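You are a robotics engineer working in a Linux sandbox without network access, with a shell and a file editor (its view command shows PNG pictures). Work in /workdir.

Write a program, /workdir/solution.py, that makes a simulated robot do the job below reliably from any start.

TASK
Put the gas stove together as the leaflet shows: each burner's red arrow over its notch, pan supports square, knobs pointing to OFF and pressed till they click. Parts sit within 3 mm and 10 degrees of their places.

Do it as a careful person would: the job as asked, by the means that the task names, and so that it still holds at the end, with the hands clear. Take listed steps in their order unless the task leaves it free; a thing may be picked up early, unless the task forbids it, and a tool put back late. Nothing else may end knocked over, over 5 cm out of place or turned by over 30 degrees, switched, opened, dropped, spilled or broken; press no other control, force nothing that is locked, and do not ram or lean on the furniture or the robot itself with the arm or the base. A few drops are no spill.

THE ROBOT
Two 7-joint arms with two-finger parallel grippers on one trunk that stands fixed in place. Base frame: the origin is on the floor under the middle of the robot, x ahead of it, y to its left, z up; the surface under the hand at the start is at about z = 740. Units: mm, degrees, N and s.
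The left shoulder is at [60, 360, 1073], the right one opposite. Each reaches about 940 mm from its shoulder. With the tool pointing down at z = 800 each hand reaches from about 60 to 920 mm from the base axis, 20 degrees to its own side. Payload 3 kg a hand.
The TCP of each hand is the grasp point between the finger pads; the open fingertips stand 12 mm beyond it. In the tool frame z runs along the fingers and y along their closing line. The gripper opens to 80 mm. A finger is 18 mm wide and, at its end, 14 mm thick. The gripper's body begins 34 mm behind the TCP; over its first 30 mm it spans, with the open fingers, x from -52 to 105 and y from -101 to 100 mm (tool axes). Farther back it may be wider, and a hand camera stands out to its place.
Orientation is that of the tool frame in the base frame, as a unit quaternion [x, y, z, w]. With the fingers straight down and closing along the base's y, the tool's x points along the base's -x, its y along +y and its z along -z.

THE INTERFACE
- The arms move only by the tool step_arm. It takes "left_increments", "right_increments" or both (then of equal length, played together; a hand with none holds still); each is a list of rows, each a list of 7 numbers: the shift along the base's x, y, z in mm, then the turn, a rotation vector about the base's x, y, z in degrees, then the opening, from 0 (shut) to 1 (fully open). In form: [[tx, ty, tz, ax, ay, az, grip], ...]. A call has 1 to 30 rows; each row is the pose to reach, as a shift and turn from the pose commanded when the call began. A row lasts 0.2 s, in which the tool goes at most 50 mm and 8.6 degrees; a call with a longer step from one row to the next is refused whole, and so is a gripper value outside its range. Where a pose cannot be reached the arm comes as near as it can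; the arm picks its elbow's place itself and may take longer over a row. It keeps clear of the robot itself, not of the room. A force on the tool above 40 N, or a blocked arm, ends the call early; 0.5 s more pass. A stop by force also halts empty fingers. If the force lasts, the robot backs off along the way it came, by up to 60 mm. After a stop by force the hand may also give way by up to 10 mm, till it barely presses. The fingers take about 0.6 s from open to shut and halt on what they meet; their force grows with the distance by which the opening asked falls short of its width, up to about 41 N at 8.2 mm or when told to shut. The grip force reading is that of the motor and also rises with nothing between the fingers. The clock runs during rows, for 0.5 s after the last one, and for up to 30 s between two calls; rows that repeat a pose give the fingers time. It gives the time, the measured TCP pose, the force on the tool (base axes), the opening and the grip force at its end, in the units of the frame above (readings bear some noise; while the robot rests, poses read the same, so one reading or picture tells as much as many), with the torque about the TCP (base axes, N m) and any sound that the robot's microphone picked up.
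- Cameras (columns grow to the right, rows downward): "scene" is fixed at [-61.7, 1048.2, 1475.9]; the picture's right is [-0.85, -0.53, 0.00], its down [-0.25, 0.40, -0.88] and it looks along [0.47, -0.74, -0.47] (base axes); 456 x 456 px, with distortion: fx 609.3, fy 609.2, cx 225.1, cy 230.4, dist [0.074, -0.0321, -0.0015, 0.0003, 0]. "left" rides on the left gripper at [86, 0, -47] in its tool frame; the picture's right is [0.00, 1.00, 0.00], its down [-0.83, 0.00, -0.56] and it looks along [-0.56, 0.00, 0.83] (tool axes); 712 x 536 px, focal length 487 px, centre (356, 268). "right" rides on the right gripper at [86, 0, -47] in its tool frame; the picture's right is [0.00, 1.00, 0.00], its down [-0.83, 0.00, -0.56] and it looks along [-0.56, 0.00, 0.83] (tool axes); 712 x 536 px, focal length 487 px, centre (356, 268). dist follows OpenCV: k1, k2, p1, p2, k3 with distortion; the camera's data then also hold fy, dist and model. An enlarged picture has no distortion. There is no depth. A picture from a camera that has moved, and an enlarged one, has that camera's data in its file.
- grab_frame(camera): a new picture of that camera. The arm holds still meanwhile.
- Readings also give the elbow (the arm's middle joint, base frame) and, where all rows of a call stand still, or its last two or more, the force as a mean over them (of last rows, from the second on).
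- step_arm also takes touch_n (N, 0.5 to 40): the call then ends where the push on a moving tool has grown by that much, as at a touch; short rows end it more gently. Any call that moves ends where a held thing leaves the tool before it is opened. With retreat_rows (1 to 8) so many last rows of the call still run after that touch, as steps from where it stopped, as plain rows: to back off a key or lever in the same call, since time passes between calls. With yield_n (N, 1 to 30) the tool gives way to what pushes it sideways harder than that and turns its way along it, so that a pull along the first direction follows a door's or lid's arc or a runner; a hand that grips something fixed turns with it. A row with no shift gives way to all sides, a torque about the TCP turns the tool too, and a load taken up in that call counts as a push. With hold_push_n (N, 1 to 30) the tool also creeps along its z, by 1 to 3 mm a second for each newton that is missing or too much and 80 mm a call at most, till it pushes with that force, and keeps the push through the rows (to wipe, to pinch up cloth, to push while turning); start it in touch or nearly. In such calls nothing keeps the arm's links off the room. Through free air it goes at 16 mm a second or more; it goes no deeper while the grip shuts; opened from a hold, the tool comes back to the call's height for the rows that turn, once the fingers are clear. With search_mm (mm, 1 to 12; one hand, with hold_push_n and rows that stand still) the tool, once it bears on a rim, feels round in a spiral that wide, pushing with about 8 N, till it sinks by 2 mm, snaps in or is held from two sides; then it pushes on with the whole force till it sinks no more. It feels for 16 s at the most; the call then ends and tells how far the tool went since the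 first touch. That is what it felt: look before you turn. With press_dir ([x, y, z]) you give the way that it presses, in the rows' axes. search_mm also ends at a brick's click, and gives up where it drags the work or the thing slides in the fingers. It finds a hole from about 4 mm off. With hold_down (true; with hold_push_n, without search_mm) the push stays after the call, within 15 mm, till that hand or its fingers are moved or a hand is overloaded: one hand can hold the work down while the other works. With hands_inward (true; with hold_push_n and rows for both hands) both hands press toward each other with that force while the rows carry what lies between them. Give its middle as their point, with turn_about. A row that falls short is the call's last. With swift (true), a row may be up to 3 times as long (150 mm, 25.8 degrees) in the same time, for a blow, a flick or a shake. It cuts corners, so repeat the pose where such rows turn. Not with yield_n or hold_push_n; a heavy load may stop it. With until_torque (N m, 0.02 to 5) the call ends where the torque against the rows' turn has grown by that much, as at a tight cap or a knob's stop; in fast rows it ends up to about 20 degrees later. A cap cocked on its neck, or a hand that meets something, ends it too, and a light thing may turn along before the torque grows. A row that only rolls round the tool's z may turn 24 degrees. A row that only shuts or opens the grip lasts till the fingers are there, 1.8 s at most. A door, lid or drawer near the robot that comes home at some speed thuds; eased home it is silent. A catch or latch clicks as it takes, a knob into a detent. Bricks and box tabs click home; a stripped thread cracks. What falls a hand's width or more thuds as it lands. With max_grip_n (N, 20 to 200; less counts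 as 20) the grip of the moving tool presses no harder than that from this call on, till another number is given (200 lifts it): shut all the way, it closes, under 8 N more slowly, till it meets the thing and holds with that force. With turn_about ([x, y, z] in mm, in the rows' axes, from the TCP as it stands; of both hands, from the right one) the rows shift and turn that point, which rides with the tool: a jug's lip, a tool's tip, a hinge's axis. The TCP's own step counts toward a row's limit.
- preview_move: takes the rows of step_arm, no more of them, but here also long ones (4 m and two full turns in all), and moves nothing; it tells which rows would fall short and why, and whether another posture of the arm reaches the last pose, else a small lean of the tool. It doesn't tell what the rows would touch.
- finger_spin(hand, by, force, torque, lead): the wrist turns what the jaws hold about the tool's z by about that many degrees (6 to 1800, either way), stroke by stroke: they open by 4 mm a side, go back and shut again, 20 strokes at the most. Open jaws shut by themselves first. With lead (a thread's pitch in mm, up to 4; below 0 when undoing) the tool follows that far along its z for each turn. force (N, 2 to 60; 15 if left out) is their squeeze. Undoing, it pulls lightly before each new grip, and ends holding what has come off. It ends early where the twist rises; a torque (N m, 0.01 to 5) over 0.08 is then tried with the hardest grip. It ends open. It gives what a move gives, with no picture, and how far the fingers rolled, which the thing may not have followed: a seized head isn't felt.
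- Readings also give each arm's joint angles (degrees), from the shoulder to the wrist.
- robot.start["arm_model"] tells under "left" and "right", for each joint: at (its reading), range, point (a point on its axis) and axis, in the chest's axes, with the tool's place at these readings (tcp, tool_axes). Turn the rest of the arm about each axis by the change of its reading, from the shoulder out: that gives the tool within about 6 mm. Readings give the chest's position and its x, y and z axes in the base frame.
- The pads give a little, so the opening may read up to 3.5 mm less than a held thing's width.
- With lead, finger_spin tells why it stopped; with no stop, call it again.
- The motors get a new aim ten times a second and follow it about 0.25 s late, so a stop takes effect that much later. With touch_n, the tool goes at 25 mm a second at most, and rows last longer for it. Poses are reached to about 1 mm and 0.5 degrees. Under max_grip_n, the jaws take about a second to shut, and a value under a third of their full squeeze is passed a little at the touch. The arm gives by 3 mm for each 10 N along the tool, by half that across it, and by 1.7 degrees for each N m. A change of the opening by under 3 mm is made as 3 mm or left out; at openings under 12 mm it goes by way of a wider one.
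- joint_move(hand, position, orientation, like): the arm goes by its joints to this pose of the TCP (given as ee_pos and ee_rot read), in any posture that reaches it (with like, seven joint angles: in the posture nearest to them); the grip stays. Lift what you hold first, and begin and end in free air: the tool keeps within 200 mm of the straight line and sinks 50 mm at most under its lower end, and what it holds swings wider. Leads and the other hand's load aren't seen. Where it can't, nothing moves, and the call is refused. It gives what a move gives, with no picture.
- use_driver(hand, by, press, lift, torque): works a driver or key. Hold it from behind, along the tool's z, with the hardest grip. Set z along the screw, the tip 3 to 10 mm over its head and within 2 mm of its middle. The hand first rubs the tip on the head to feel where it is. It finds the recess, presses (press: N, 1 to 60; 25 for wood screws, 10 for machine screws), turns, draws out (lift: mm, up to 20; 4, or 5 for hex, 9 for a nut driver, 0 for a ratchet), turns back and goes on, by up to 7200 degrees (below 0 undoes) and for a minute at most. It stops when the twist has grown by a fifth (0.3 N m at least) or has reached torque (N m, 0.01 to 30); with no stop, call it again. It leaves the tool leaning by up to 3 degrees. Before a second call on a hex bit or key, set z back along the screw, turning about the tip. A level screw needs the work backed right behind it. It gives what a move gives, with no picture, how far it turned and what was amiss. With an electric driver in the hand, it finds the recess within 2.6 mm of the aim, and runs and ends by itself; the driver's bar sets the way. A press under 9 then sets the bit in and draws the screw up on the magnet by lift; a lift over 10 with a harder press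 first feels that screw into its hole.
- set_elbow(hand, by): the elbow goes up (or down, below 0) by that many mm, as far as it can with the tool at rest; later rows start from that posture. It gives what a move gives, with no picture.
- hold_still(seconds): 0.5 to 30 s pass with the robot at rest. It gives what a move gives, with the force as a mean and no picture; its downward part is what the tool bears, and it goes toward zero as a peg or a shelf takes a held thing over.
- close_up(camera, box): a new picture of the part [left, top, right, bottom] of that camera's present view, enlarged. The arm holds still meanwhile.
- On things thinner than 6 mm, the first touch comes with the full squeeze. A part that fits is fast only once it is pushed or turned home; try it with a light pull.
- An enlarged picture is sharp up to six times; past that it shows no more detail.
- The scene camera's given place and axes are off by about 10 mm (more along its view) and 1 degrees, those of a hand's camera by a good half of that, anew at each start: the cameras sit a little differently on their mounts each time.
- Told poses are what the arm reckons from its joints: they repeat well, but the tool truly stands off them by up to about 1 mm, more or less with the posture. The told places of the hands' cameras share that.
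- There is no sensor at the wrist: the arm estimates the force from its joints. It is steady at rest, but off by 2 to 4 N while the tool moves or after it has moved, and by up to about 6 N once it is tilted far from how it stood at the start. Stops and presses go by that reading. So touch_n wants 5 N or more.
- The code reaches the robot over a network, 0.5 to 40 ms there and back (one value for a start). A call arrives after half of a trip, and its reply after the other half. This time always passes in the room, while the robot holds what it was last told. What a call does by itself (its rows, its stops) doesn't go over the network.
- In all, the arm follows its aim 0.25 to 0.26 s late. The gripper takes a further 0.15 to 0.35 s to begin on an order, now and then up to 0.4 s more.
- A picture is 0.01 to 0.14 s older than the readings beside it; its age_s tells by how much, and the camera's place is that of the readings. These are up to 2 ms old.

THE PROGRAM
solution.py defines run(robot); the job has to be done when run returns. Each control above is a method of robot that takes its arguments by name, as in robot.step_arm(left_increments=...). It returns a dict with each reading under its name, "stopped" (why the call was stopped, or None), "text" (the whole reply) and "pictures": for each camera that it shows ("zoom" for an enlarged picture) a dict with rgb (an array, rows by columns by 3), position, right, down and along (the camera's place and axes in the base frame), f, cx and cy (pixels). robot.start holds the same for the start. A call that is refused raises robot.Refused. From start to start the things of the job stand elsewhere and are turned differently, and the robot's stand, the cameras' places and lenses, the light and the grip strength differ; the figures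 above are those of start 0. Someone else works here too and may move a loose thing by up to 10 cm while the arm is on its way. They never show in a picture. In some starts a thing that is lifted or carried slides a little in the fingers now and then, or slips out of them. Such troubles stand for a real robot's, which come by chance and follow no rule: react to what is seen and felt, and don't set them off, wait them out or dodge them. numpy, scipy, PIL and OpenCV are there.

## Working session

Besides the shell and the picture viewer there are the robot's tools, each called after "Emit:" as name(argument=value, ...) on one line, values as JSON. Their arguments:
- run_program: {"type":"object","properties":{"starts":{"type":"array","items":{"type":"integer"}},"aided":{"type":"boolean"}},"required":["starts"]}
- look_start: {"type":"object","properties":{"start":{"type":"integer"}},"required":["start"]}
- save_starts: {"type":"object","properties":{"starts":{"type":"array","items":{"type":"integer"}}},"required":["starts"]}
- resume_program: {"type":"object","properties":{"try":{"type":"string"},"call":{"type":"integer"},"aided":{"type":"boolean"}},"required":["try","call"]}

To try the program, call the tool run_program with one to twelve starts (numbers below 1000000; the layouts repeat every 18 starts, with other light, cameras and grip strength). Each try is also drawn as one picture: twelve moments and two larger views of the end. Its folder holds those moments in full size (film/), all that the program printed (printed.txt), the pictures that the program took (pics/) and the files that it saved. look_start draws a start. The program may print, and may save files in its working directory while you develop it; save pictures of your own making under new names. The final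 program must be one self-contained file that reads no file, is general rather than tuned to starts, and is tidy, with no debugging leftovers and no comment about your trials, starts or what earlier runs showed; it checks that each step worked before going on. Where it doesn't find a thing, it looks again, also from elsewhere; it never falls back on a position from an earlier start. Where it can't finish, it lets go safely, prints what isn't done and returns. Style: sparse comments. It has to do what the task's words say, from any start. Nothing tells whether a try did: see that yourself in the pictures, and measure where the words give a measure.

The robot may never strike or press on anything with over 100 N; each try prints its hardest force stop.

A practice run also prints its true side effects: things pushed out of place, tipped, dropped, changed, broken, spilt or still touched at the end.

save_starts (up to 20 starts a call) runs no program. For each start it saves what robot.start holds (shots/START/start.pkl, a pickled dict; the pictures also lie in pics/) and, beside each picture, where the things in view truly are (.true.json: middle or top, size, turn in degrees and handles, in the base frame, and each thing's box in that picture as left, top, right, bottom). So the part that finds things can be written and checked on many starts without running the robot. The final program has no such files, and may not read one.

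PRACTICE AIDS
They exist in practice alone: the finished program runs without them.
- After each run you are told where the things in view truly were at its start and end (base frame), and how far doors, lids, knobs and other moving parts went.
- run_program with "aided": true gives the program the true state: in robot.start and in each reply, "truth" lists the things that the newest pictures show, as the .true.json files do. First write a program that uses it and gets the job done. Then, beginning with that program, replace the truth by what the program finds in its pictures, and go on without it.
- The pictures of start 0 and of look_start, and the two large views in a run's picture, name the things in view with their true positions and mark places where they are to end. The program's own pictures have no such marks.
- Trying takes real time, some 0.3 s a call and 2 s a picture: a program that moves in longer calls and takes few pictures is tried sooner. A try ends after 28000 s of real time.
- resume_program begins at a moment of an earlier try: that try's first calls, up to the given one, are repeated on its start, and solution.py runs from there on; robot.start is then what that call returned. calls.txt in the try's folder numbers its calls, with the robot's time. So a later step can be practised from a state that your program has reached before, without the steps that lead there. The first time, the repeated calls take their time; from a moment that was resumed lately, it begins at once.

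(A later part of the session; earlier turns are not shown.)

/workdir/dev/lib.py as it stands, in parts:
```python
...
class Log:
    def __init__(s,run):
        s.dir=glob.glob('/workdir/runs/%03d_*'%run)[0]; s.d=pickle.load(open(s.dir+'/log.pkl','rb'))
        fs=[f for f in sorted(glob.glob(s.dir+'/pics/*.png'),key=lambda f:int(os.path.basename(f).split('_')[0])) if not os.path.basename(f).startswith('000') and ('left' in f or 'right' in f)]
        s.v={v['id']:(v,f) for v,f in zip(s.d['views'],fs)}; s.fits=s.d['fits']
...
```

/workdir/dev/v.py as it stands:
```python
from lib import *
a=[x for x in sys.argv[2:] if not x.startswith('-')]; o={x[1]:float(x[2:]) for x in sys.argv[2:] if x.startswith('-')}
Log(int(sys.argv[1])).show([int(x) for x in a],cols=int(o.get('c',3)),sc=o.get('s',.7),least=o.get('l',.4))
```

```bash
cd /workdir/dev && sed -i "s|glob.glob('/workdir/runs/%03d_\*'%run)\[0\]|glob.glob('/workdir/runs/%03d_start%s'%(int(str(run).split('.')[0]),str(run).split('.')[1] if '.' in str(run) else '*'))[0]|" lib.py && sed -i 's/Log(int(sys.argv\[1\]))/Log(sys.argv[1])/' v.py && python3 v.py 11.4 387 396 401 409 412 -c3 && for s in 1 2 3 4; do echo == $s; grep -E "STOP|WRIST|REFUSED|False|^[a-zA-Z]|let_go|preview" ../runs/011_start$s/printed.txt | cut -c1-150 | head -12; done; for s in 1 2 3 4; do sed -n '/fit_part/,$p' ../runs/011_start$s/printed.txt | grep -E "fit .*err" | awk '{s=$0; sub(/.*fit /,"",s); print s}' | python3 -c "
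import sys,re
for l in sys.stdin:
    e=[float(x) for x in re.search(r'err \[(.*?)\]',l).group(1).split()]; sc=float(re.search(r'\] (\d\.\d\d)',l).group(1))
    if max(map(abs,e[:2]))>1.4 or abs(e[2])>2 or sc<.55: print(l.strip())
"; done
```

```text
== 1
 228 168    preview right hand would fall short: row 7, 8 (row 7: joint 7 at its end (1 is at the shoulder); short by 7.0 mm and 30.0 degrees; another
 228 169    preview right hand would fall short: row 10, 11 (row 10: joint 7 at its end (1 is at the shoulder); short by 5.0 mm and 20.0 degrees; anot
== 2
 157 114   approach -> False
 372 282    preview left hand would fall short: row 7, 8, 9, 10, 11 (row 7: the arm would meet the other arm; short by 20.0 mm and 2.0 degrees; anothe
 372 283    preview left hand would fall short: row 7, 8, 9, 10, 11 (row 7: the arm would meet the other arm; short by 19.0 mm and 2.0 degrees; anothe
 372 284    preview left hand would fall short: row 7, 8, 9, 10, 11 (row 7: the arm would meet the other arm; short by 19.0 mm and 2.0 degrees; anothe
 372 285    preview left hand would fall short: row 7, 8, 9, 10, 11 (row 7: the arm would meet the other arm; short by 19.0 mm and 2.0 degrees; anothe
 372 286    preview left hand would fall short: row 7, 8, 9, 10, 11 (row 7: the arm would meet the other arm; short by 20.0 mm and 2.0 degrees; anothe
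== 3
 346 259    preview left hand would fall short: row 4, 5, 6, 7, 8, 9, 10, 11 (row 4: joint 7 at its end (1 is at the shoulder); short by 30.0 mm and 4
 346 260    preview left hand would fall short: row 4, 5, 6, 7, 8, 9, 10, 11 (row 4: joint 7 at its end (1 is at the shoulder); short by 35.0 mm and 5
 405 311    preview left hand would fall short: row 3, 4, 5, 6, 7, 8, 9, 10, 11 (row 3: the arm would meet the other arm; short by 109.0 mm and 5.0 de
 405 312    preview left hand would fall short: row 3, 4, 5, 6, 7, 8, 9, 10, 11 (row 3: the arm would meet the other arm; short by 113.0 mm and 4.0 de
 405 313    preview left hand would fall short: row 3, 4, 5, 6, 7, 8, 9, 10, 11 (row 3: the arm would meet the other arm; short by 113.0 mm and 3.0 de
 405 314    preview left hand would fall short: row 3, 4, 5, 6, 7, 8, 9, 10, 11 (row 3: the arm would meet the other arm; short by 113.0 mm and 4.0 de
 405 315    preview left hand would fall short: row 3, 4, 5, 6, 7, 8, 9, 10, 11 (row 3: the arm would meet the other arm; short by 113.0 mm and 5.0 de
 405 316    preview left hand would fall short: row 3, 4, 5, 6, 7, 8, 9, 10, 11 (row 3: the arm would meet the other arm; short by 109.0 mm and 3.0 de
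 405 317    preview left hand would fall short: row 3, 4, 5, 6, 7, 8, 9, 10, 11 (row 3: the arm would meet the other arm; short by 94.0 mm and 4.0 deg
 405 318    preview left hand would fall short: row 3, 4, 5, 6, 7, 8, 9, 10, 11 (row 3: the arm would meet the other arm; short by 93.0 mm and 5.0 deg
 405 319    preview left hand would fall short: row 3, 4, 5, 6, 7, 8, 9, 10, 11 (row 3: the arm would meet the other arm; short by 113.0 mm and 4.0 de
 405 320    preview left hand would fall short: row 3, 4, 5, 6, 7, 8, 9, 10, 11 (row 3: the arm would meet the other arm; short by 113.0 mm and 5.0 de
== 4
 251 187    STOP stopped in row 6 (right hand): the held thing left the tool; the commanded pose is now the measured one
small burner: the right arm stopped in row 6 (right hand): the held thing left the tool; the commanded pose is now the measured one
 251 187  let_go
 360 270    STOP stopped in row 5 (right hand): the held thing left the tool; the commanded pose is now the measured one
pan support: the right arm stopped in row 5 (right hand): the held thing left the tool; the commanded pose is now the measured one
 360 270  let_go
 381 287    STOP stopped in row 5 (right hand): the held thing left the tool; the commanded pose is now the measured one
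pan support: the right arm stopped in row 5 (right hand): the held thing left the tool; the commanded pose is now the measured one
 381 287  let_go
 538 412   inspect -> False
SystemError: lost
pan support (V231 V234) [672.3 27.1 810.4 y-0.2 l0.2] 0.48 c0.54 err [ 0.2  0.1 -0.1] y-0 tl0
pan support (V260 V263) [672.3 -228.8 810.1 y0.1 l0.3] 0.47 c0.53 err [-0.7 -0.7 -0.4] y0 tl0
drip ring (V111) [623.8 -638.9 738.0 y-0.0 l0.1] 0.06  err [ 77.8 -14.9  -2. ] y0 tl0
drip ring (V114) [545.0 -623.9 737.8 y-0.0 l0.0] 0.77  err [-1.   0.1 -2.2] y0 tl0
drip ring (V114) [917.8 -601.3 738.9 y-0.0 l0.0] 0.40  err [371.8  22.7  -1.1] y0 tl0
drip ring (V130) [722.3 -328.2 839.0 y0.1 l2.1] 0.78  err [-0.6  1.6 -2. ] y0 tl2
pan support (V217) [773.6 219.3 739.6 y-21.1 l0.1] 0.79 c0.81 err [1.6 0.3 0.1] y-0 tl0
pan support (V240 V243) [724.1 -72.1 810.0 y0.3 l0.3] 0.53 c0.56 err [ 0.9 -0.  -0.5] y0 tl0
pan support (V226 V229) [773.8 27.3 810.3 y0.1 l0.3] 0.50 c0.50 err [ 0.6 -0.6 -0.2] y0 tl0
pan support (V255 V258) [773.0 -228.0 810.0 y0.2 l0.3] 0.54 c0.52 err [ 0.8  0.1 -0.5] y0 tl0
pan support (V320 V323) [722.9 -328.3 810.6 y-0.2 l0.1] 0.50 c0.54 err [-0.2 -0.2  0.1] y-0 tl0
knob (V396) [590.6 -233.8 836.8 y-0.1 l1.4] 0.71 c0.23 err [-3.1 -0.8  0.8] y2 tl0
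knob (V401) [594.8 -232.9 831.6 y0.1 l0.5] 0.67 c0.22 err [-3.  -0.9  0.7] y2 tl1
knob (V409 V412) [602.0 -228.7 810.4 y-2.8 l1.7] 0.25 c0.30 err [-2.7  4.3 -6.5] y-2 tl40
```

View /workdir/dev/a.png

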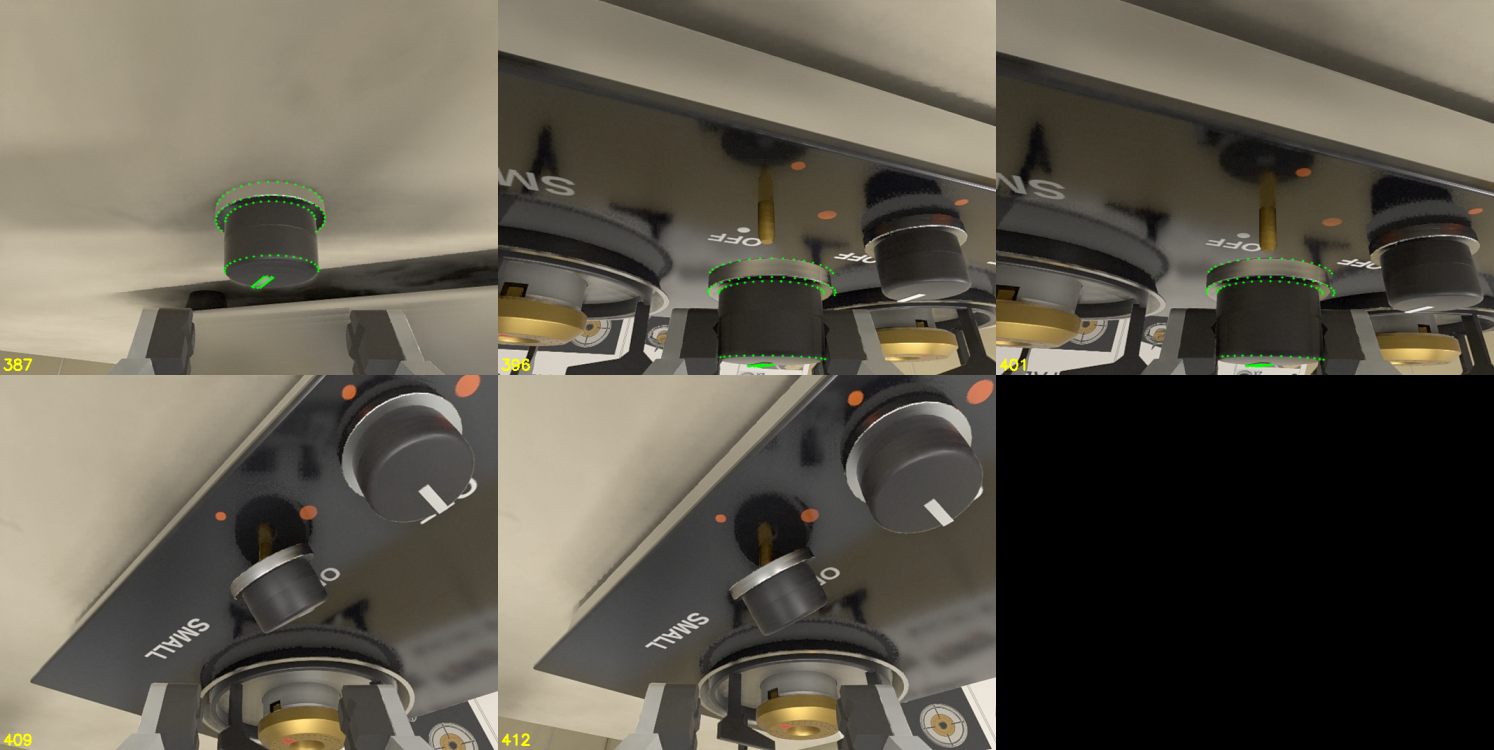

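```bash
cd /workdir && cat src/1_geom.py src/2_shapes.py src/3_vision.py
```

```text
"""Puts the gas stove together: drip rings, burners, pan supports, knobs."""
from itertools import product

import cv2
import numpy as np
from scipy.ndimage import grey_opening, maximum_filter
from scipy.optimize import least_squares
from scipy.spatial.transform import Rotation

# ---------------------------------------------------------------- poses (4 x 4; mm, degrees)

UP = np.array([0.0, 0.0, 1.0])
FLIP = np.diag([-1.0, 1.0, -1.0, 1.0])
inv = np.linalg.inv
norm = np.linalg.norm


def frame(at=(0, 0, 0), yaw=0.0, pitch=0.0, roll=0.0):
    pose = np.eye(4)
    pose[:3, :3] = Rotation.from_euler("ZYX", [yaw, pitch, roll], degrees=True).as_matrix()
    pose[:3, 3] = at
    return pose


def tool(at, yaw=0.0, pitch=0.0, roll=0.0):
    """A tool pose with the fingers down; below 0, pitch points them away from the camera."""
    return frame(at, yaw, pitch, roll) @ FLIP


def twist(six):
    pose = np.eye(4)
    pose[:3, :3] = Rotation.from_rotvec(six[3:], degrees=True).as_matrix()
    pose[:3, 3] = six[:3]
    return pose


def shifted(pose, by):
    pose = pose.copy()
    pose[..., :3, 3] += by
    return pose


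def carry(pose, points):
    return np.asarray(points, float) @ pose[:3, :3].T + pose[:3, 3]


def heading(pose):
    return np.degrees(np.arctan2(pose[1, 0], pose[0, 0]))


def lean(pose):
    return np.degrees(np.arccos(np.clip(pose[2, 2], -1, 1)))


def turn_between(start, end):
    return Rotation.from_matrix(end[:3, :3] @ start[:3, :3].T).as_rotvec(degrees=True)


def apart(a, b):
    return norm(a[:2, 3] - b[:2, 3])


def wrap(angle, period=360.0):
    return (angle + period / 2) % period - period / 2


def unit(v):
    v = np.asarray(v, float)
    return v / np.maximum(norm(v, axis=-1, keepdims=True), 1e-9)


def radial(degrees):
    a = np.radians(degrees)
    return np.stack([np.cos(a), np.sin(a), np.zeros_like(a)], -1)


# ---------------------------------------------------------------- shapes of the things

# The stove's frame lies on the glass midway between the spindles, x to the back.
GLASS_HEIGHT = 68.0
GLASS_FRONT, GLASS_BACK, GLASS_HALF_WIDTH = -37.0, 243.0, 250.0
SOCKET_X, SOCKET_Y, SOCKET_HEIGHT = 128.0, 128.0, 20.0
SPINDLE_Y, SPINDLE_HEIGHT = 33.0, 15.5
DOTS = np.array([[0, 59, 0], [0, -7, 0], [-26, 33, 0], [-26, -33, 0], [25, 33, 0], [25, -33, 0]], float)
DOT_IS_ORANGE = np.array([True, True, True, True, False, False])
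ROUND, KEYED, FINE = 0, 1, 2


class Section:
    """A polygon in (radius, height) that tells which points lie inside it."""

    def __init__(self, corners):
        self.mask = np.zeros((240, 360), np.uint8)
        cv2.fillPoly(self.mask, [np.round(np.array(corners) * 4).astype(np.int32) + 2], 1)
        self.mask = cv2.erode(self.mask, np.ones((3, 3), np.uint8)) > 0

    def holds(self, r, z):
        return self.mask[np.clip(z * 4 + 2.5, 0, 239).astype(int), np.clip(r * 4 + 2.5, 0, 359).astype(int)]


class Shape:
    """The edges of a thing as short samples, in a frame at the middle of its foot."""

    def __init__(self, name, profile, period):
        self.name, self.period = name, period
        self.profile = np.array(profile, float)
        self.radius, self.height = self.profile.max(0)
        self.section, self.prong = Section(profile), None
        self.rows, self.circles = [], []
        self.probes, self.tone = np.zeros((0, 3)), None

    def add(self, points, along, faces, brighter, span, group, outline=False):
        columns = [points, along, faces[0], faces[1], brighter, [span, group, outline]]
        self.rows.append(np.hstack([np.broadcast_to(c, points.shape) for c in columns]))
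        self.table = np.vstack(self.rows)

    def revolve(self, corners, outline=False):
        """Adds the circles that these corners of the anticlockwise profile sweep."""
        for i in corners:
            before, corner, after = self.profile[[i - 1, i, (i + 1) % len(self.profile)]]
            count = int(np.clip(corner[0] * 1.6, 40, 100))
            out = radial((np.arange(count) + 0.5) * 360 / count)
            faces = [unit(out * side[1] - UP * side[0]) for side in (corner - before, after - corner)]
            self.add(out * corner[0] + UP * corner[1], np.cross(UP, out), faces, (faces[0] + faces[1]) * outline,
                     2 * np.pi * corner[0] / count, ROUND, outline)

    def line(self, start, end, faces, brighter, spacing, outline=False):
        length = norm(end - start)
        count = max(1, int(length / spacing))
        points = start + np.outer((np.arange(count) + 0.5) / count, end - start)
        self.add(points, unit(end - start), faces, brighter, length / count, KEYED, outline)

    def paint(self, corners, bright):
        """Adds an anticlockwise polygon that is painted on the top."""
        corners = np.array([[x, y, self.height] for x, y in corners])
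        for start, end in zip(corners, np.roll(corners, -1, 0)):
            self.line(start, end, (UP, UP), np.cross(end - start, UP) * (-1 if bright else 1), 1.2)

    def solid(self, points):
        x, y, z = np.abs(points[..., 0]), np.abs(points[..., 1]), points[..., 2]
        inside = self.section.holds(np.hypot(x, y), z)
        if self.prong:
            inside |= (np.minimum(x, y) < 1.7) & self.prong.holds(np.maximum(x, y), z)
        return inside

    def hull(self):
        out = radial(np.arange(0, 360, 20.0))
        return np.vstack([out * self.radius + UP * z for z in (0, self.height)] + [out * self.radius / 2])


def redness(rgb):
    return (rgb[..., 0] - rgb[..., 1]) / (rgb[..., 0] + rgb[..., 1] + 10)


def brightness(rgb):
    return np.log(rgb.mean(-1) + 10)


def make_ring():
    shape = Shape("drip ring", [(30.5, 0), (73.5, 0), (80.2, 10.5), (80.2, 11.8), (77, 12), (71.1, 3.4), (30.5, 3)], 0)
    shape.revolve([3, 4, 5, 6])
    shape.circles = [(80.2, 12), (77, 12), (71.2, 3.5), (30.6, 3.5)]
    return shape


def make_burner(name, outer, top, bore, spigot):
    shape = Shape(name, [(bore, 0), (spigot - 2, 0), (spigot, 2), (spigot, 13.4), (outer, 13.4), (outer, 22),
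                         (top, 28), (bore + 2, 28), (bore, 26)], 360)
    shape.revolve([4, 5, 6, 7])
    shape.circles = [(outer, 22), (top, 28), (bore + 2, 28)]
    shape.paint([(top - 0.9, 0), (top - 11.3, 4.7), (top - 11.3, -4.7)], bright=False)
    holes = np.vstack([radial(np.arange(15, 350, 10.0)) * (top - 2.4),
                       radial((np.arange(1, 27) + 0.5) * 360 / 28) * (top - 6.9)]) + UP * 27.8
    for out in radial(np.arange(0, 360, 90.0)):
        shape.add(holes + out * 0.9, np.cross(UP, out), (UP, UP), out, 0.3, FINE)
    shape.holes = holes
    shape.probes = np.array([[top - back, y, 28] for back, y in ((4, 0), (6, 0), (8, 0), (10, -2), (10, 2))], float)
    shape.tone = redness
    return shape


def make_support():
    shape = Shape("pan support", [(64.8, 0), (68.8, 0), (68.8, 8.8), (64.8, 8.8)], 90)
    shape.revolve([0, 1, 2, 3], outline=True)
    shape.circles = [(68.8, 8.8), (64.8, 8.8), (68.8, 0), (64.8, 0)]
    prong = np.array([(60.2, 8.8), (68.8, 8.8), (68.8, 36.7), (76, 42.5), (76, 50.7), (30, 50.7), (30, 45.7),
                      (56.5, 40.6), (60.2, 37)])
    for out in radial(np.arange(0, 360, 90.0)):
        corners = prong[:, :1] * out + prong[:, 1:] * UP
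        for start, end in zip(corners[1:], np.roll(corners, -1, 0)[1:]):
            rim = unit(np.cross(np.cross(UP, out), end - start))
            for flank in (np.cross(UP, out), np.cross(out, UP)):
                shape.line(start + 2 * flank, end + 2 * flank, (rim, flank), rim + flank, 4, outline=True)
    shape.prong, shape.radius, shape.height = Section(prong), 76.0, 51.0
    shape.probes = np.vstack([radial(np.arange(0, 360, 90.0)) * r + UP * 48 for r in range(33, 76, 6)])
    shape.tone = lambda rgb: -brightness(rgb)
    return shape


def make_knob():
    shape = Shape("knob", [(0, 0), (19.3, 0), (19.3, 5), (16, 5.2), (15.4, 23), (14.6, 24.1), (0, 24.1)], 360)
    shape.revolve([1, 2, 3, 4])
    shape.circles = [(15.5, 23), (19.4, 4.8)]
    shape.paint([(1.8, -1.6), (15.8, -1.6), (15.8, 1.6), (1.8, 1.6)], bright=True)
    shape.probes = np.array([[x, 0, 24] for x in (5, 7, 9, 11, 13)], float)
    shape.tone = brightness
    return shape


def make_socket(bore):
    shape = Shape("socket", [(bore, 0), (29.6, 0), (29.6, 18.2), (28.1, 20), (bore + 0.9, 20), (bore, 19)], 0)
    shape.revolve([2, 3, 4, 5])
    return shape


RING, SUPPORT, KNOB = make_ring(), make_support(), make_knob()
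LARGE = make_burner("large burner", 40.8, 33.0, 13.0, 23.5)
SMALL = make_burner("small burner", 33.9, 26.0, 10.8, 19.4)
SPINDLE = Shape("spindle", [(0, 0), (3, 0), (3, SPINDLE_HEIGHT), (0, SPINDLE_HEIGHT)], 0)
SOCKETS = {1: make_socket(24.5), -1: make_socket(20.4)}


# ---------------------------------------------------------------- seeing

class View:
    """A picture of a hand's camera, with that camera's calibrated pose."""

    def __init__(self, picture, mount, tool_pose, opening):
        u, _, v = np.linalg.svd(np.stack([picture["right"], picture["down"], picture["along"]], 1))
        self.told = np.eye(4)
        self.told[:3, :3], self.told[:3, 3] = u @ v, picture["position"]
        self.pose = self.told @ twist(mount)
        self.f, self.middle = picture["f"], np.array([picture["cx"], picture["cy"]]) - 0.5
        self.tool, self.opening = tool_pose, opening
        self.rgb = picture["rgb"].astype(np.float32)
        self.soft = cv2.GaussianBlur(np.sqrt(self.rgb + 4), (0, 0), 0.8)
        self.grain = max(0.03, float(np.median(norm(self.soft[::3, 2::3] - self.soft[::3, :-2:3], axis=-1))) / 2)
        self.blockers = []

    def project(self, points):
        local = (np.asarray(points, float) - self.pose[:3, 3]) @ self.pose[:3, :3]
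        return local[..., :2] / np.maximum(local[..., 2:], 1) * self.f + self.middle

    def on_level(self, pixels, z):
        flat = (np.asarray(pixels, float) - self.middle) / self.f
        rays = np.concatenate([flat, np.ones_like(flat[..., :1])], -1) @ self.pose[:3, :3].T
        return self.pose[:3, 3] + rays * (z - self.pose[2, 3]) / np.minimum(rays[..., 2:], -1e-3)

    def inside(self, pixels):
        return ((pixels > 2) & (pixels < np.array(self.rgb.shape[1::-1]) - 3)).all(-1)

    @staticmethod
    def sample(image, pixels):
        grid = pixels.reshape(len(pixels), -1, 2).astype(np.float32)
        values = cv2.remap(image, grid, None, cv2.INTER_LINEAR, borderMode=cv2.BORDER_REPLICATE)
        return values.reshape(pixels.shape[:-1] + image.shape[2:])

    def sees(self, points, bodies=()):
        """Which points are in the picture and hidden neither by the fingers nor by these bodies."""
        eye = self.pose[:3, 3]
        seen = self.inside(self.project(points))
        local, lens = carry(inv(self.tool), points), carry(inv(self.tool), eye)
        for x in (10.0, 3.0, -4.0, -10.0):
            share = (lens[0] - x) / np.maximum(lens[0] - local[:, 0], 1e-3)
            _, y, z = (lens + (local - lens) * share[:, None]).T
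            depth = np.abs(y) - self.opening / 2
            seen &= ~((share < 1) & (z < 14) & (depth > -1.5) & (depth < 16.5 + np.clip(-z - 8, 0, 12)))
        steps = np.concatenate([np.arange(1.2, 30, 1.2), np.arange(30, 120, 2.5)])
        for shape, pose in list(bodies) + self.blockers:
            local, lens = carry(inv(pose), points), carry(inv(pose), eye)
            seen &= ~shape.solid(local[:, None] + unit(lens - local)[:, None] * steps[:, None]).any(1)
        return seen

    def edges(self, shape, pose, groups, reach, pivot):
        """Candidate edges across each visible sample: their offsets (mm), weights, and rates per pose change."""
        table = shape.table[np.isin(shape.table[:, 16], groups)]
        to_eye = carry(inv(pose), self.pose[:3, 3]) - table[:, :3]
        first, second = ((table[:, k:k + 3] * to_eye).sum(1) > 0 for k in (6, 9))
        table = table[np.where(table[:, 17] > 0, first ^ second, first | second)]
        table = table[self.sees(carry(pose, table[:, :3]), [(shape, pose)])]
        if not len(table):
            return np.zeros((0, 5)), np.zeros((0, 5)), np.zeros((0, 6)), np.zeros(0)
        points = carry(pose, table[:, :3])
        pixels = self.project(points)
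        rates = np.stack([self.project(points + axis * 0.1) - pixels for axis in pose[:3, :3].T], -1) * 10
        along = np.einsum("nij,nj->ni", rates, table[:, 3:6])
        across = unit(along[:, ::-1] * [1, -1])
        scale = self.f / ((points - self.pose[:3, 3]) @ self.pose[:3, 2])
        push = np.einsum("ni,nij->nj", across, rates) / scale[:, None]
        jacobian = np.hstack([push, np.radians(np.cross(table[:, :3] - pivot, push))])

        half = int(np.clip(reach * np.median(scale), 3, 70)) + 5
        offsets = np.arange(-half, half + 1)
        lines = pixels[:, None] + across[:, None] * offsets[:, None]
        profile = sum(self.sample(self.soft, lines + (along * table[:, 15:16] * k)[:, None]) for k in (-0.33, 0, 0.33))
        slope = np.gradient(profile / 3, axis=1)
        polarity = np.sign((push * table[:, 12:15]).sum(1))[:, None]
        size = norm(slope, axis=-1) * (slope[..., 1] * polarity >= 0)
        sharp = size - grey_opening(size, size=(1, 11))
        left, mid, right = size[:, :-2], size[:, 1:-1], size[:, 2:]
        strength = np.where((mid > left) & (mid >= right) & self.inside(lines[:, 1:-1]), sharp[:, 1:-1], 0)
        place = offsets[1:-1] + np.clip((right - left) / np.maximum(2 * (2 * mid - left - right), 1e-6), -0.5, 0.5)
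        best = np.argsort(-strength, 1)[:, :5]
        strength, place = np.take_along_axis(strength, best, 1), np.take_along_axis(place, best, 1)
        weight = strength ** 2 / (strength ** 2 + (2.5 * self.grain) ** 2)
        weight *= 0.7 + 0.3 * strength / np.maximum(strength[:, :1], 1e-6)
        return place / scale[:, None], weight, jacobian, 1 / scale


def align(shape, views, pose, spread, groups, pivot):
    """One round of fitting within this spread (three shifts, three turns about the pivot, in the thing's axes)."""
    spread = np.asarray(spread, float)
    reach = norm(spread[:3]) + np.radians(spread[3:].max()) * (shape.radius + norm(pivot[:2])) + 0.5
    found = [view.edges(shape, pose, groups, reach, pivot) for view in views]
    place, weight, jacobian, pixel = (np.concatenate(column) for column in zip(*found))
    if len(place) < 20:
        return pose, 0.0
    jacobian = jacobian * spread
    finest = np.maximum(0.8 * pixel, 0.22)[:, None]

    def match(guesses, blur):
        misses = place - (guesses @ jacobian.T)[..., None]
        return misses, weight * np.exp(-0.5 * (misses / np.maximum(blur, finest)) ** 2)

    blur = min(reach / 7, 2.0)
    guesses = np.random.default_rng(0).normal(0, 0.5, (int(np.clip(reach ** 2 * 8, 1, 1200)), 6))
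    guesses[0] = 0
    ranks = np.concatenate([match(part, blur)[1].max(2).mean(1) for part in np.array_split(guesses, 8)])
    guesses = guesses[np.argsort(-ranks)[:24]]
    for blur in np.geomspace(max(blur, 0.4), 0.2, 10):
        misses, agree = match(guesses, blur)
        pull = agree / (agree.sum(2, keepdims=True) + 0.15) / np.maximum(blur, finest) ** 2
        normal = (jacobian.T * pull.sum(2)[:, None]) @ jacobian + 12 * np.eye(6)
        guesses = guesses + np.linalg.solve(normal, ((pull * misses).sum(2) @ jacobian - 12 * guesses)[..., None])[..., 0]
    scores = match(guesses, 0.35)[1].max(2).mean(1)
    best = np.argmax(scores - 0.01 * (guesses ** 2).sum(1))
    return pose @ frame(pivot) @ twist(guesses[best] * spread) @ frame(-pivot), float(scores[best])


def best_turn(shape, views, pose):
    """The pose turned about its axis to where its mark shows; and that mark's contrast."""
    turns = np.arange(-shape.period / 2, shape.period / 2)
    contrast = np.zeros(len(turns))

    def tones(view, probes, tone):
        spun = Rotation.from_euler("z", turns[:, None], degrees=True).as_matrix() @ probes.T
        points = carry(pose, spun.transpose(0, 2, 1))
        seen = view.sees(points.reshape(-1, 3)).reshape(len(turns), -1)
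        values = tone(view.sample(view.rgb, view.project(points)))
        if not seen.any():
            return np.zeros(len(turns))
        return ((values - np.median(values[seen])) * seen).sum(1) / np.maximum(seen.sum(1), len(probes) / 3)

    for view in views:
        contrast += tones(view, shape.probes, shape.tone) / len(views)
    contrast = np.convolve(np.pad(contrast, 3, "wrap"), np.ones(7) / 7, "valid")
    merit = contrast.copy()
    if shape in (LARGE, SMALL):
        merit += 0.3 * np.mean([tones(view, shape.holes, SUPPORT.tone) for view in views], 0)
    best = np.argmax(merit)
    return pose @ frame(yaw=turns[best]), float(contrast[best])


def fit(shape, views, pose, shift, rise, tilt, turn, pivot=(0, 0, 0)):
    """The thing's pose within these bounds of this one, and how much of its outline the pictures bear out (0 to 1)."""
    pivot = np.array(pivot, float)
    spread = np.array([shift, shift, rise, tilt, tilt, turn], float)
    if turn > 15:
        pose, _ = align(shape, views, pose, spread * [1, 1, 1, 1, 1, 0], [ROUND], pivot)
        spread = np.minimum(spread, [3, 3, 3, 4, 4, 5 if shape.period else 0])
        pose, _ = align(shape, views, pose, spread * [1, 1, 1, 1, 1, 0], [ROUND], pivot)
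        if shape.period:
            pose, _ = best_turn(shape, views, pose)
    else:
        pose, _ = align(shape, views, pose, spread, [ROUND, KEYED], pivot)
    pose, score = align(shape, views, pose, np.minimum(spread, [2.5, 2.5, 2.5, 3, 3, 5]), [ROUND, KEYED], pivot)
    for _ in range(2):
        pose, score = align(shape, views, pose, np.minimum(spread, 1.3), [ROUND, KEYED, FINE], pivot)
    return pose, score


def mark_strength(shape, views, pose):
    """How clearly the prongs, the arrow or the stripe show."""
    if shape is SUPPORT:
        return align(shape, views, pose, np.full(6, 0.01), [KEYED], np.zeros(3))[1]
    return best_turn(shape, views, pose)[1] if shape.period else 1.0


def candidates(shape, view, level, count):
    """Places on this level where the picture shows the thing's circles, the likeliest first."""
    cell = 1.0 if shape.radius < 50 else 1.5
    height, width = view.rgb.shape[:2]
    corners = view.on_level([[0, 0], [width, 0], [0, height], [width, height]], level)[:, :2]
    low = np.maximum(corners.min(0), view.pose[:2, 3] - 620)
    high = np.minimum(corners.max(0), view.pose[:2, 3] + 620)
    ground = np.stack(np.meshgrid(*(np.arange(a, b, cell) for a, b in zip(low, high)), indexing="ij"), -1)
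    votes, cover, fields = 0, 0, {}
    for radius, z in shape.circles:
        if z not in fields:
            pixels = view.project(np.dstack([ground, np.full(ground.shape[:2], level + z)]))
            plan = cv2.GaussianBlur(view.sample(view.soft, pixels), (0, 0), 0.7)
            gx, gy = cv2.Sobel(plan, -1, 0, 1) / 8, cv2.Sobel(plan, -1, 1, 0) / 8
            seen = view.inside(pixels).astype(np.float32)
            damp = seen / ((gx ** 2 + gy ** 2).sum(2) + (3 * view.grain) ** 2)
            fields[z] = (gx ** 2 - gy ** 2).sum(2) * damp, 2 * (gx * gy).sum(2) * damp, seen
        dx, dy = (np.mgrid[-int(radius / cell) - 4:int(radius / cell) + 5, -int(radius / cell) - 4:int(radius / cell) + 5])
        band = np.exp(-0.5 * (np.hypot(dx, dy) - radius / cell) ** 2)
        band, angle = band / band.sum(), 2 * np.arctan2(dy, dx)
        votes = votes + sum(cv2.filter2D(field, -1, band * wave(angle), borderType=cv2.BORDER_CONSTANT)
                            for field, wave in zip(fields[z], (np.cos, np.sin)))
    votes = votes / len(shape.circles)
    peaks = np.argwhere((votes == maximum_filter(votes, int(shape.radius / cell))) & (votes > 0.15))
    peaks = sorted(peaks, key=lambda peak: -votes[tuple(peak)])[:count]
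    return [frame([*ground[tuple(peak)], level]) for peak in peaks]


def dot_blobs(view):
    """The middles of small, round, bright patches, and whether each is orange."""
    red, green, blue = np.moveaxis(view.rgb, 2, 0)
    pixels, orange = [], []
    for is_orange, channel in ((True, red - (green + blue) / 2), (False, view.rgb.min(2))):
        peak = cv2.morphologyEx(cv2.GaussianBlur(channel, (0, 0), 0.7), cv2.MORPH_TOPHAT, np.ones((35, 35), np.uint8))
        mask = (peak > 22) & (peak > 0.5 * cv2.dilate(peak, np.ones((9, 9), np.uint8)))
        _, labels, boxes, _ = cv2.connectedComponentsWithStats(mask.astype(np.uint8))
        for label, (x, y, w, h, area) in enumerate(boxes):
            if 12 < area < 900 and area > 0.62 * w * h and max(w, h) < 2.4 * min(w, h):
                rows, columns = np.nonzero(labels[y:y + h, x:x + w] == label)
                weights = peak[rows + y, columns + x] - 0.4 * peak[rows + y, columns + x].max()
                middle = np.average([columns + x, rows + y], axis=1, weights=np.maximum(weights, 0))
                if view.inside(middle - [w, h]) and view.inside(middle + [w, h]):
                    pixels.append(middle)
                    orange.append(is_orange)
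    return np.array(pixels).reshape(-1, 2), np.array(orange, bool)


def match_dots(view, level):
    """The stove's rough pose from the pattern of its dial dots, and each matched (dot, pixel)."""
    pixels, orange = dot_blobs(view)
    seen = view.on_level(pixels, level)[:, :2] @ [1, 1j]
    model = DOTS[:, :2] @ [1, 1j]
    best = None
    for i, j in ((0, 1), (2, 3), (0, 3), (1, 2)):
        for a in seen[orange]:
            for b in seen[orange]:
                spin = (b - a) / (model[j] - model[i])
                if abs(abs(spin) - 1) > 0.12:
                    continue
                misses = np.abs(a + (model - model[i])[:, None] * spin - seen) + 99 * (DOT_IS_ORANGE[:, None] != orange)
                hits = np.flatnonzero(misses.min(1) < 2.5)
                merit = len(hits) - misses.min(1)[hits].mean() / 3
                if len(hits) >= 5 and (best is None or merit > best[0]):
                    origin = a - model[i] * spin
                    best = (merit, frame([origin.real, origin.imag, level], np.angle(spin, deg=True)),
                            [(k, pixels[misses[k].argmin()]) for k in hits])
    return best[1:] if best else None


def calibrate(sightings, stove, mount):
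    """The camera's mounting error and the stove's pose that best explain all sightings of the dots."""
    def misses(x):
        dots = carry(frame(x[6:9], x[9]), DOTS)
        errors = [(x[:6] - mount) * np.array([0.02] * 3 + [0.2] * 3)]
        for view, pairs in sightings:
            view.pose = view.told @ twist(x[:6])
            errors += [(view.project(dots[k]) - pixel) * norm(dots[k] - view.pose[:3, 3]) / view.f for k, pixel in pairs]
        return np.concatenate(errors)

    result = least_squares(misses, np.r_[mount, stove[:3, 3], heading(stove)], loss="soft_l1", f_scale=0.3)
    return result.x[:6], frame(result.x[6:9], result.x[9]), float(np.sqrt(np.mean(result.fun[6:] ** 2)))
```

```bash
cd /workdir && cat src/4_arm.py src/5_room.py
```

```text
# ---------------------------------------------------------------- the arms

LENS = np.array([86.0, 0.0, -47.0])
GAZE = unit([-0.56, 0.0, 0.83])
FAST, LADEN, GENTLE = (45.0, 7.0), (30.0, 5.0), (8.0, 2.0)


class Trouble(Exception):
    """A step did not go as planned."""


def eased(steps):
    """Shares of the way, row by row, for a move of so many full steps with a soft start and end."""
    rows = np.arange(int(np.ceil(steps)) + 2) + 0.5
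    speeds = np.minimum(np.minimum(rows, rows[::-1]) / 2, 1)
    return np.cumsum(speeds) / speeds.sum()


def dot(a, b):
    return (a * b).sum(-1)


class Arm:
    def __init__(self, robot, side):
        self.robot, self.side, self.sign = robot, side, 1 if side == "left" else -1
        self.reading, self.asked = robot.start, 80.0
        self.shoulder = np.add(robot.start["chest position"], robot.start["arm_model"][side]["point"][0])
        self.rest = tool(self.shoulder + [400, self.sign * 230, 0], self.sign * 30)
        self.mount, self.stove, self.sockets = np.zeros(6), None, {}
        self.heard = ""

    @property
    def pose(self):
        pose = frame(self.reading[self.side + "_ee_pos"])
        pose[:3, :3] = Rotation.from_quat(self.reading[self.side + "_ee_rot"]).as_matrix()
        return pose

    @property
    def opening(self):
        return self.reading[self.side + "_opening"]

    def bearing(self, points):
        out = points - self.shoulder
        return np.degrees(np.arctan2(out[..., 1], out[..., 0]))

    def wrist_turn(self, poses):
        """The tool's yaw at the middle of the wrist's range, and how far these poses are turned from that."""
        yaw = np.degrees(np.arctan2(-poses[..., 1, 0] - poses[..., 0, 1], poses[..., 1, 1] - poses[..., 0, 0]))
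        middle = self.bearing(poses[..., :3, 3]) - 45 * self.sign
        return middle, wrap(yaw - middle)

    def strain(self, poses):
        """How awkward these tool poses are for the arm: 0 at ease, infinite out of reach."""
        axis = poses[..., :3, 2]
        hub = poses[..., :3, 3] - 207 * axis - self.shoulder
        outward = unit(hub - axis * dot(hub, axis)[..., None])
        wrist = hub - 88 * outward
        span = norm(wrist, axis=-1)
        dip = (np.arccos(np.clip((span ** 2 + 393 ** 2 - 327 ** 2) / (2 * 393 * span), -1, 1)) + np.radians(12)
               - np.arcsin(wrist[..., 2] / span))[..., None]
        forearm = unit(wrist * [1, 1, 0]) * np.cos(dip) - UP * np.sin(dip)
        bend = np.degrees(np.arctan2(dot(forearm, outward), dot(forearm, axis)))
        turn = np.abs(self.wrist_turn(poses)[1])
        excess = np.maximum([(span - 660) / 28, (300 - span) / 25, (turn - 115) / 20], 0)
        return np.where(excess.max(0) < 2, (excess ** 2).sum(0) + np.clip((17 - bend) / 5, 0, 4) ** 2, np.inf)

    def path(self, start, goal, shares):
        """Poses on the straight way from start to goal, turning the way round that the wrist can."""
        yaws = [sum(self.wrist_turn(pose)) for pose in (start, goal)]
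        tilts = [turn_between(np.eye(4), frame(yaw=-yaw) @ pose @ FLIP) for yaw, pose in zip(yaws, (start, goal))]
        first, last = (np.r_[pose[:3, 3], tilt, yaw] for pose, tilt, yaw in zip((start, goal), tilts, yaws))
        points = first + np.outer(shares, last - first)
        return np.array([frame(p[:3], p[6]) @ twist(np.r_[0, 0, 0, p[3:6]]) @ FLIP for p in points])

    def rows(self, origin, poses):
        return [[*map(float, pose[:3, 3] - origin[:3, 3]), *map(float, turn_between(origin, pose)), self.asked / 80]
                for pose in poses]

    def step(self, rows, **options):
        self.reading = self.robot.step_arm(**{self.side + "_increments": rows}, **options)
        self.heard += "".join(line for line in self.reading["text"].splitlines() if line.startswith("heard"))
        return self.reading["stopped"]

    def go(self, goal, pace, **options):
        """Goes straight to the goal; returns why it was stopped, if it was."""
        start = origin = self.pose
        turn = 4 * norm(turn_between(*self.path(start, goal, [0, 0.25])))
        steps = max(norm(goal[:3, 3] - start[:3, 3]) / pace[0], turn / pace[1], 0.1)
        legs = int(np.ceil(steps / 24))
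        for leg in range(legs):
            poses = self.path(start, goal, (leg + eased(steps / legs)) / legs)
            stopped = self.step(self.rows(origin, poses), **options)
            if stopped:
                return stopped
            origin = poses[-1]
        return None

    def miss(self, goal):
        return norm(goal[:3, 3] - self.pose[:3, 3]) + norm(turn_between(self.pose, goal))

    def move(self, goal, pace=FAST):
        for _ in range(2):
            stopped = self.go(goal, pace)
            if stopped:
                raise Trouble(f"the {self.side} arm {stopped}")
            if self.miss(goal) < 8:
                return
        raise Trouble(f"the {self.side} arm fell short")

    def settle(self, goal, point=(0, 0, 0)):
        """Moves to the goal and trims the pose until this point of the tool is over its place."""
        for _ in range(4):
            self.move(goal, GENTLE)
            if norm((carry(goal, point) - carry(self.pose, point))[:2]) < 0.6 and self.miss(goal) < 2:
                return

    def feel(self, goal, force=7.0, step=2.5):
        """Moves slowly until it touches; returns how far short of the goal's height it stays."""
        stopped = self.go(goal, (step, 1.0), touch_n=force)
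        if stopped and "as was asked" not in stopped:
            raise Trouble(f"the {self.side} arm {stopped}")
        return self.pose[2, 3] - goal[2, 3]

    def jaws(self, opening):
        if opening != self.asked:
            self.asked = float(opening)
            self.step(self.rows(self.pose, [self.pose]))

    def reaches(self, goals):
        poses, start = [], self.pose
        for goal in goals:
            poses += list(self.path(start, goal, [0.25, 0.5, 0.75, 1] if self.miss_between(start, goal) else [1]))
            start = goal
        try:
            reply = self.robot.preview_move(**{self.side + "_increments": self.rows(self.pose, poses)})
        except self.robot.Refused:
            return True
        return "fall short" not in reply["text"]

    @staticmethod
    def miss_between(start, goal):
        return norm(turn_between(start, goal)) > 10

    def look(self):
        self.reading = self.robot.hold_still(seconds=0.5)
        picture = self.robot.grab_frame(camera=self.side)["pictures"][self.side]
        return View(picture, self.mount, self.pose, self.opening)


# ---------------------------------------------------------------- room for the hand

def outline(x0, x1, y0, y1, z):
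    corners = np.array([[x0, y0, z], [x1, y0, z], [x1, y1, z], [x0, y1, z]], float)
    return np.vstack([np.linspace(a, b, int(norm(b - a) / 9) + 1, endpoint=False)
                      for a, b in zip(corners, np.roll(corners, -1, 0))])


def hand_points(opening):
    """Points round the fingers (but for their last 5 mm), the body, the camera and the wrist, in the tool frame."""
    finger = np.vstack([outline(-9, 9, 0, 14, 7), outline(-10, 10, 0, 17, -10), outline(-11, 11, 0, 26, -26)])
    finger[:, 1] += opening / 2
    wrist = [radial(np.arange(0, 360, 20.0)) * r + UP * z for r, z in ((52, -105), (65, -160), (75, -230))]
    return np.vstack([finger, finger * [1, -1, 1], outline(-21, 21, -101, 101, -34), outline(-28, 28, -103, 103, -55),
                      outline(-52, -28, -18, 18, -45), outline(55, 105, -18, 18, -45), *wrist])


def beyond(*sides):
    """The signed distance from a convex body, given that from each of its sides."""
    sides = np.stack(sides)
    return norm(np.maximum(sides, 0), axis=0) + np.minimum(sides.max(0), 0)


def clearance(stove, bodies, poses, points):
    """For each tool pose, the least distance of these points from table, stove, leaflet and the bodies."""
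    world = points @ np.swapaxes(poses[..., :3, :3], -1, -2) + poses[..., None, :3, 3]
    x, y, z = np.moveaxis(carry(inv(stove), world), -1, 0)
    gap = np.minimum(z + GLASS_HEIGHT, beyond(np.maximum(GLASS_FRONT - x, x - GLASS_BACK), abs(y) - GLASS_HALF_WIDTH, z))
    gap = np.minimum(gap, beyond(GLASS_BACK + 45 + 0.3 * z - x, abs(y) - GLASS_HALF_WIDTH - 25, z - 205))
    for shape, pose in bodies:
        x, y, z = np.moveaxis(carry(inv(pose), world), -1, 0)
        gap = np.minimum(gap, beyond(np.hypot(x, y) - shape.radius, np.maximum(z - shape.height, -z)))
    return gap.min(-1)


def crowding(gap):
    return np.where(gap > 3, (np.maximum(16 - gap, 0) / 7) ** 2, np.inf)


class Handling:
    """How a kind of part is taken and set down; grasps are tool poses in the part's frame."""

    def __init__(self, grasps, costs, opening, widths, release, seat, entry, drop=0, turns=(0,), holds=None):
        self.grasps, self.costs = np.array(grasps), np.array(costs, float)
        self.holds = self.grasps if holds is None else np.array(holds)
        self.opening, self.widths, self.release = opening, widths, release
        self.seat, self.entry, self.drop = seat, entry, drop
        self.turns = np.array([frame(yaw=turn) for turn in turns])


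def ring_handling():
    """Pinched by its slanting rim, a ring hangs level from a hand that is rolled by the rim's slant."""
    ways = [(yaw, side) for yaw in range(0, 360, 15) for side in (1, -1)]
    return Handling([frame(yaw=yaw) @ tool([0, side * 75.5, 16.2]) for yaw, side in ways], np.zeros(len(ways)),
                    opening=24, widths=(0.7, 10), release=11, seat=frame(), entry=20, drop=7, turns=range(0, 360, 15),
                    holds=[frame(yaw=yaw) @ tool([0, side * 80.3, 15.1], roll=-35 * side) for yaw, side in ways])


def round_handling(offsets, heights, pitches, **rest):
    ways = list(product(range(0, 360, 10), offsets, heights, pitches))
    return Handling([frame(yaw=yaw) @ tool([0, offset, z], pitch=pitch) for yaw, offset, z, pitch in ways],
                    [2 * (pitch / max(pitches)) ** 2 + (z - heights[0]) / 2 for _, _, z, pitch in ways], **rest)


def support_handling():
    ways = [(yaw, pitch) for yaw in range(0, 360, 90) for pitch in range(-42, 10, 6)]
    return Handling([frame(yaw=yaw) @ tool([-45, 0, 48], pitch=pitch) for yaw, pitch in ways],
                    [((pitch + 12) / 20) ** 2 for _, pitch in ways], opening=28, widths=(1.5, 7), release=22,
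                    seat=frame([0, 0, 3.2]), entry=6, turns=range(0, 360, 90))


BURNER_SEAT = frame([0, 0, 8], yaw=180)
HANDLING = {
    RING: ring_handling(),
    LARGE: round_handling((-26.5, 26.5), (25.5, 28), (-8, 0, 8), opening=39, widths=(27, 34), release=36,
                          seat=BURNER_SEAT, entry=12),
    SMALL: round_handling((0,), (26, 28), range(-16, 25, 8), opening=80, widths=(63, 70), release=78,
                          seat=BURNER_SEAT, entry=12),
    SUPPORT: support_handling(),
    KNOB: round_handling((0,), (23, 27), range(-24, 25, 8), opening=50, widths=(27, 34), release=44,
                         seat=frame([0, 0, 3]), entry=12.5),
}
```

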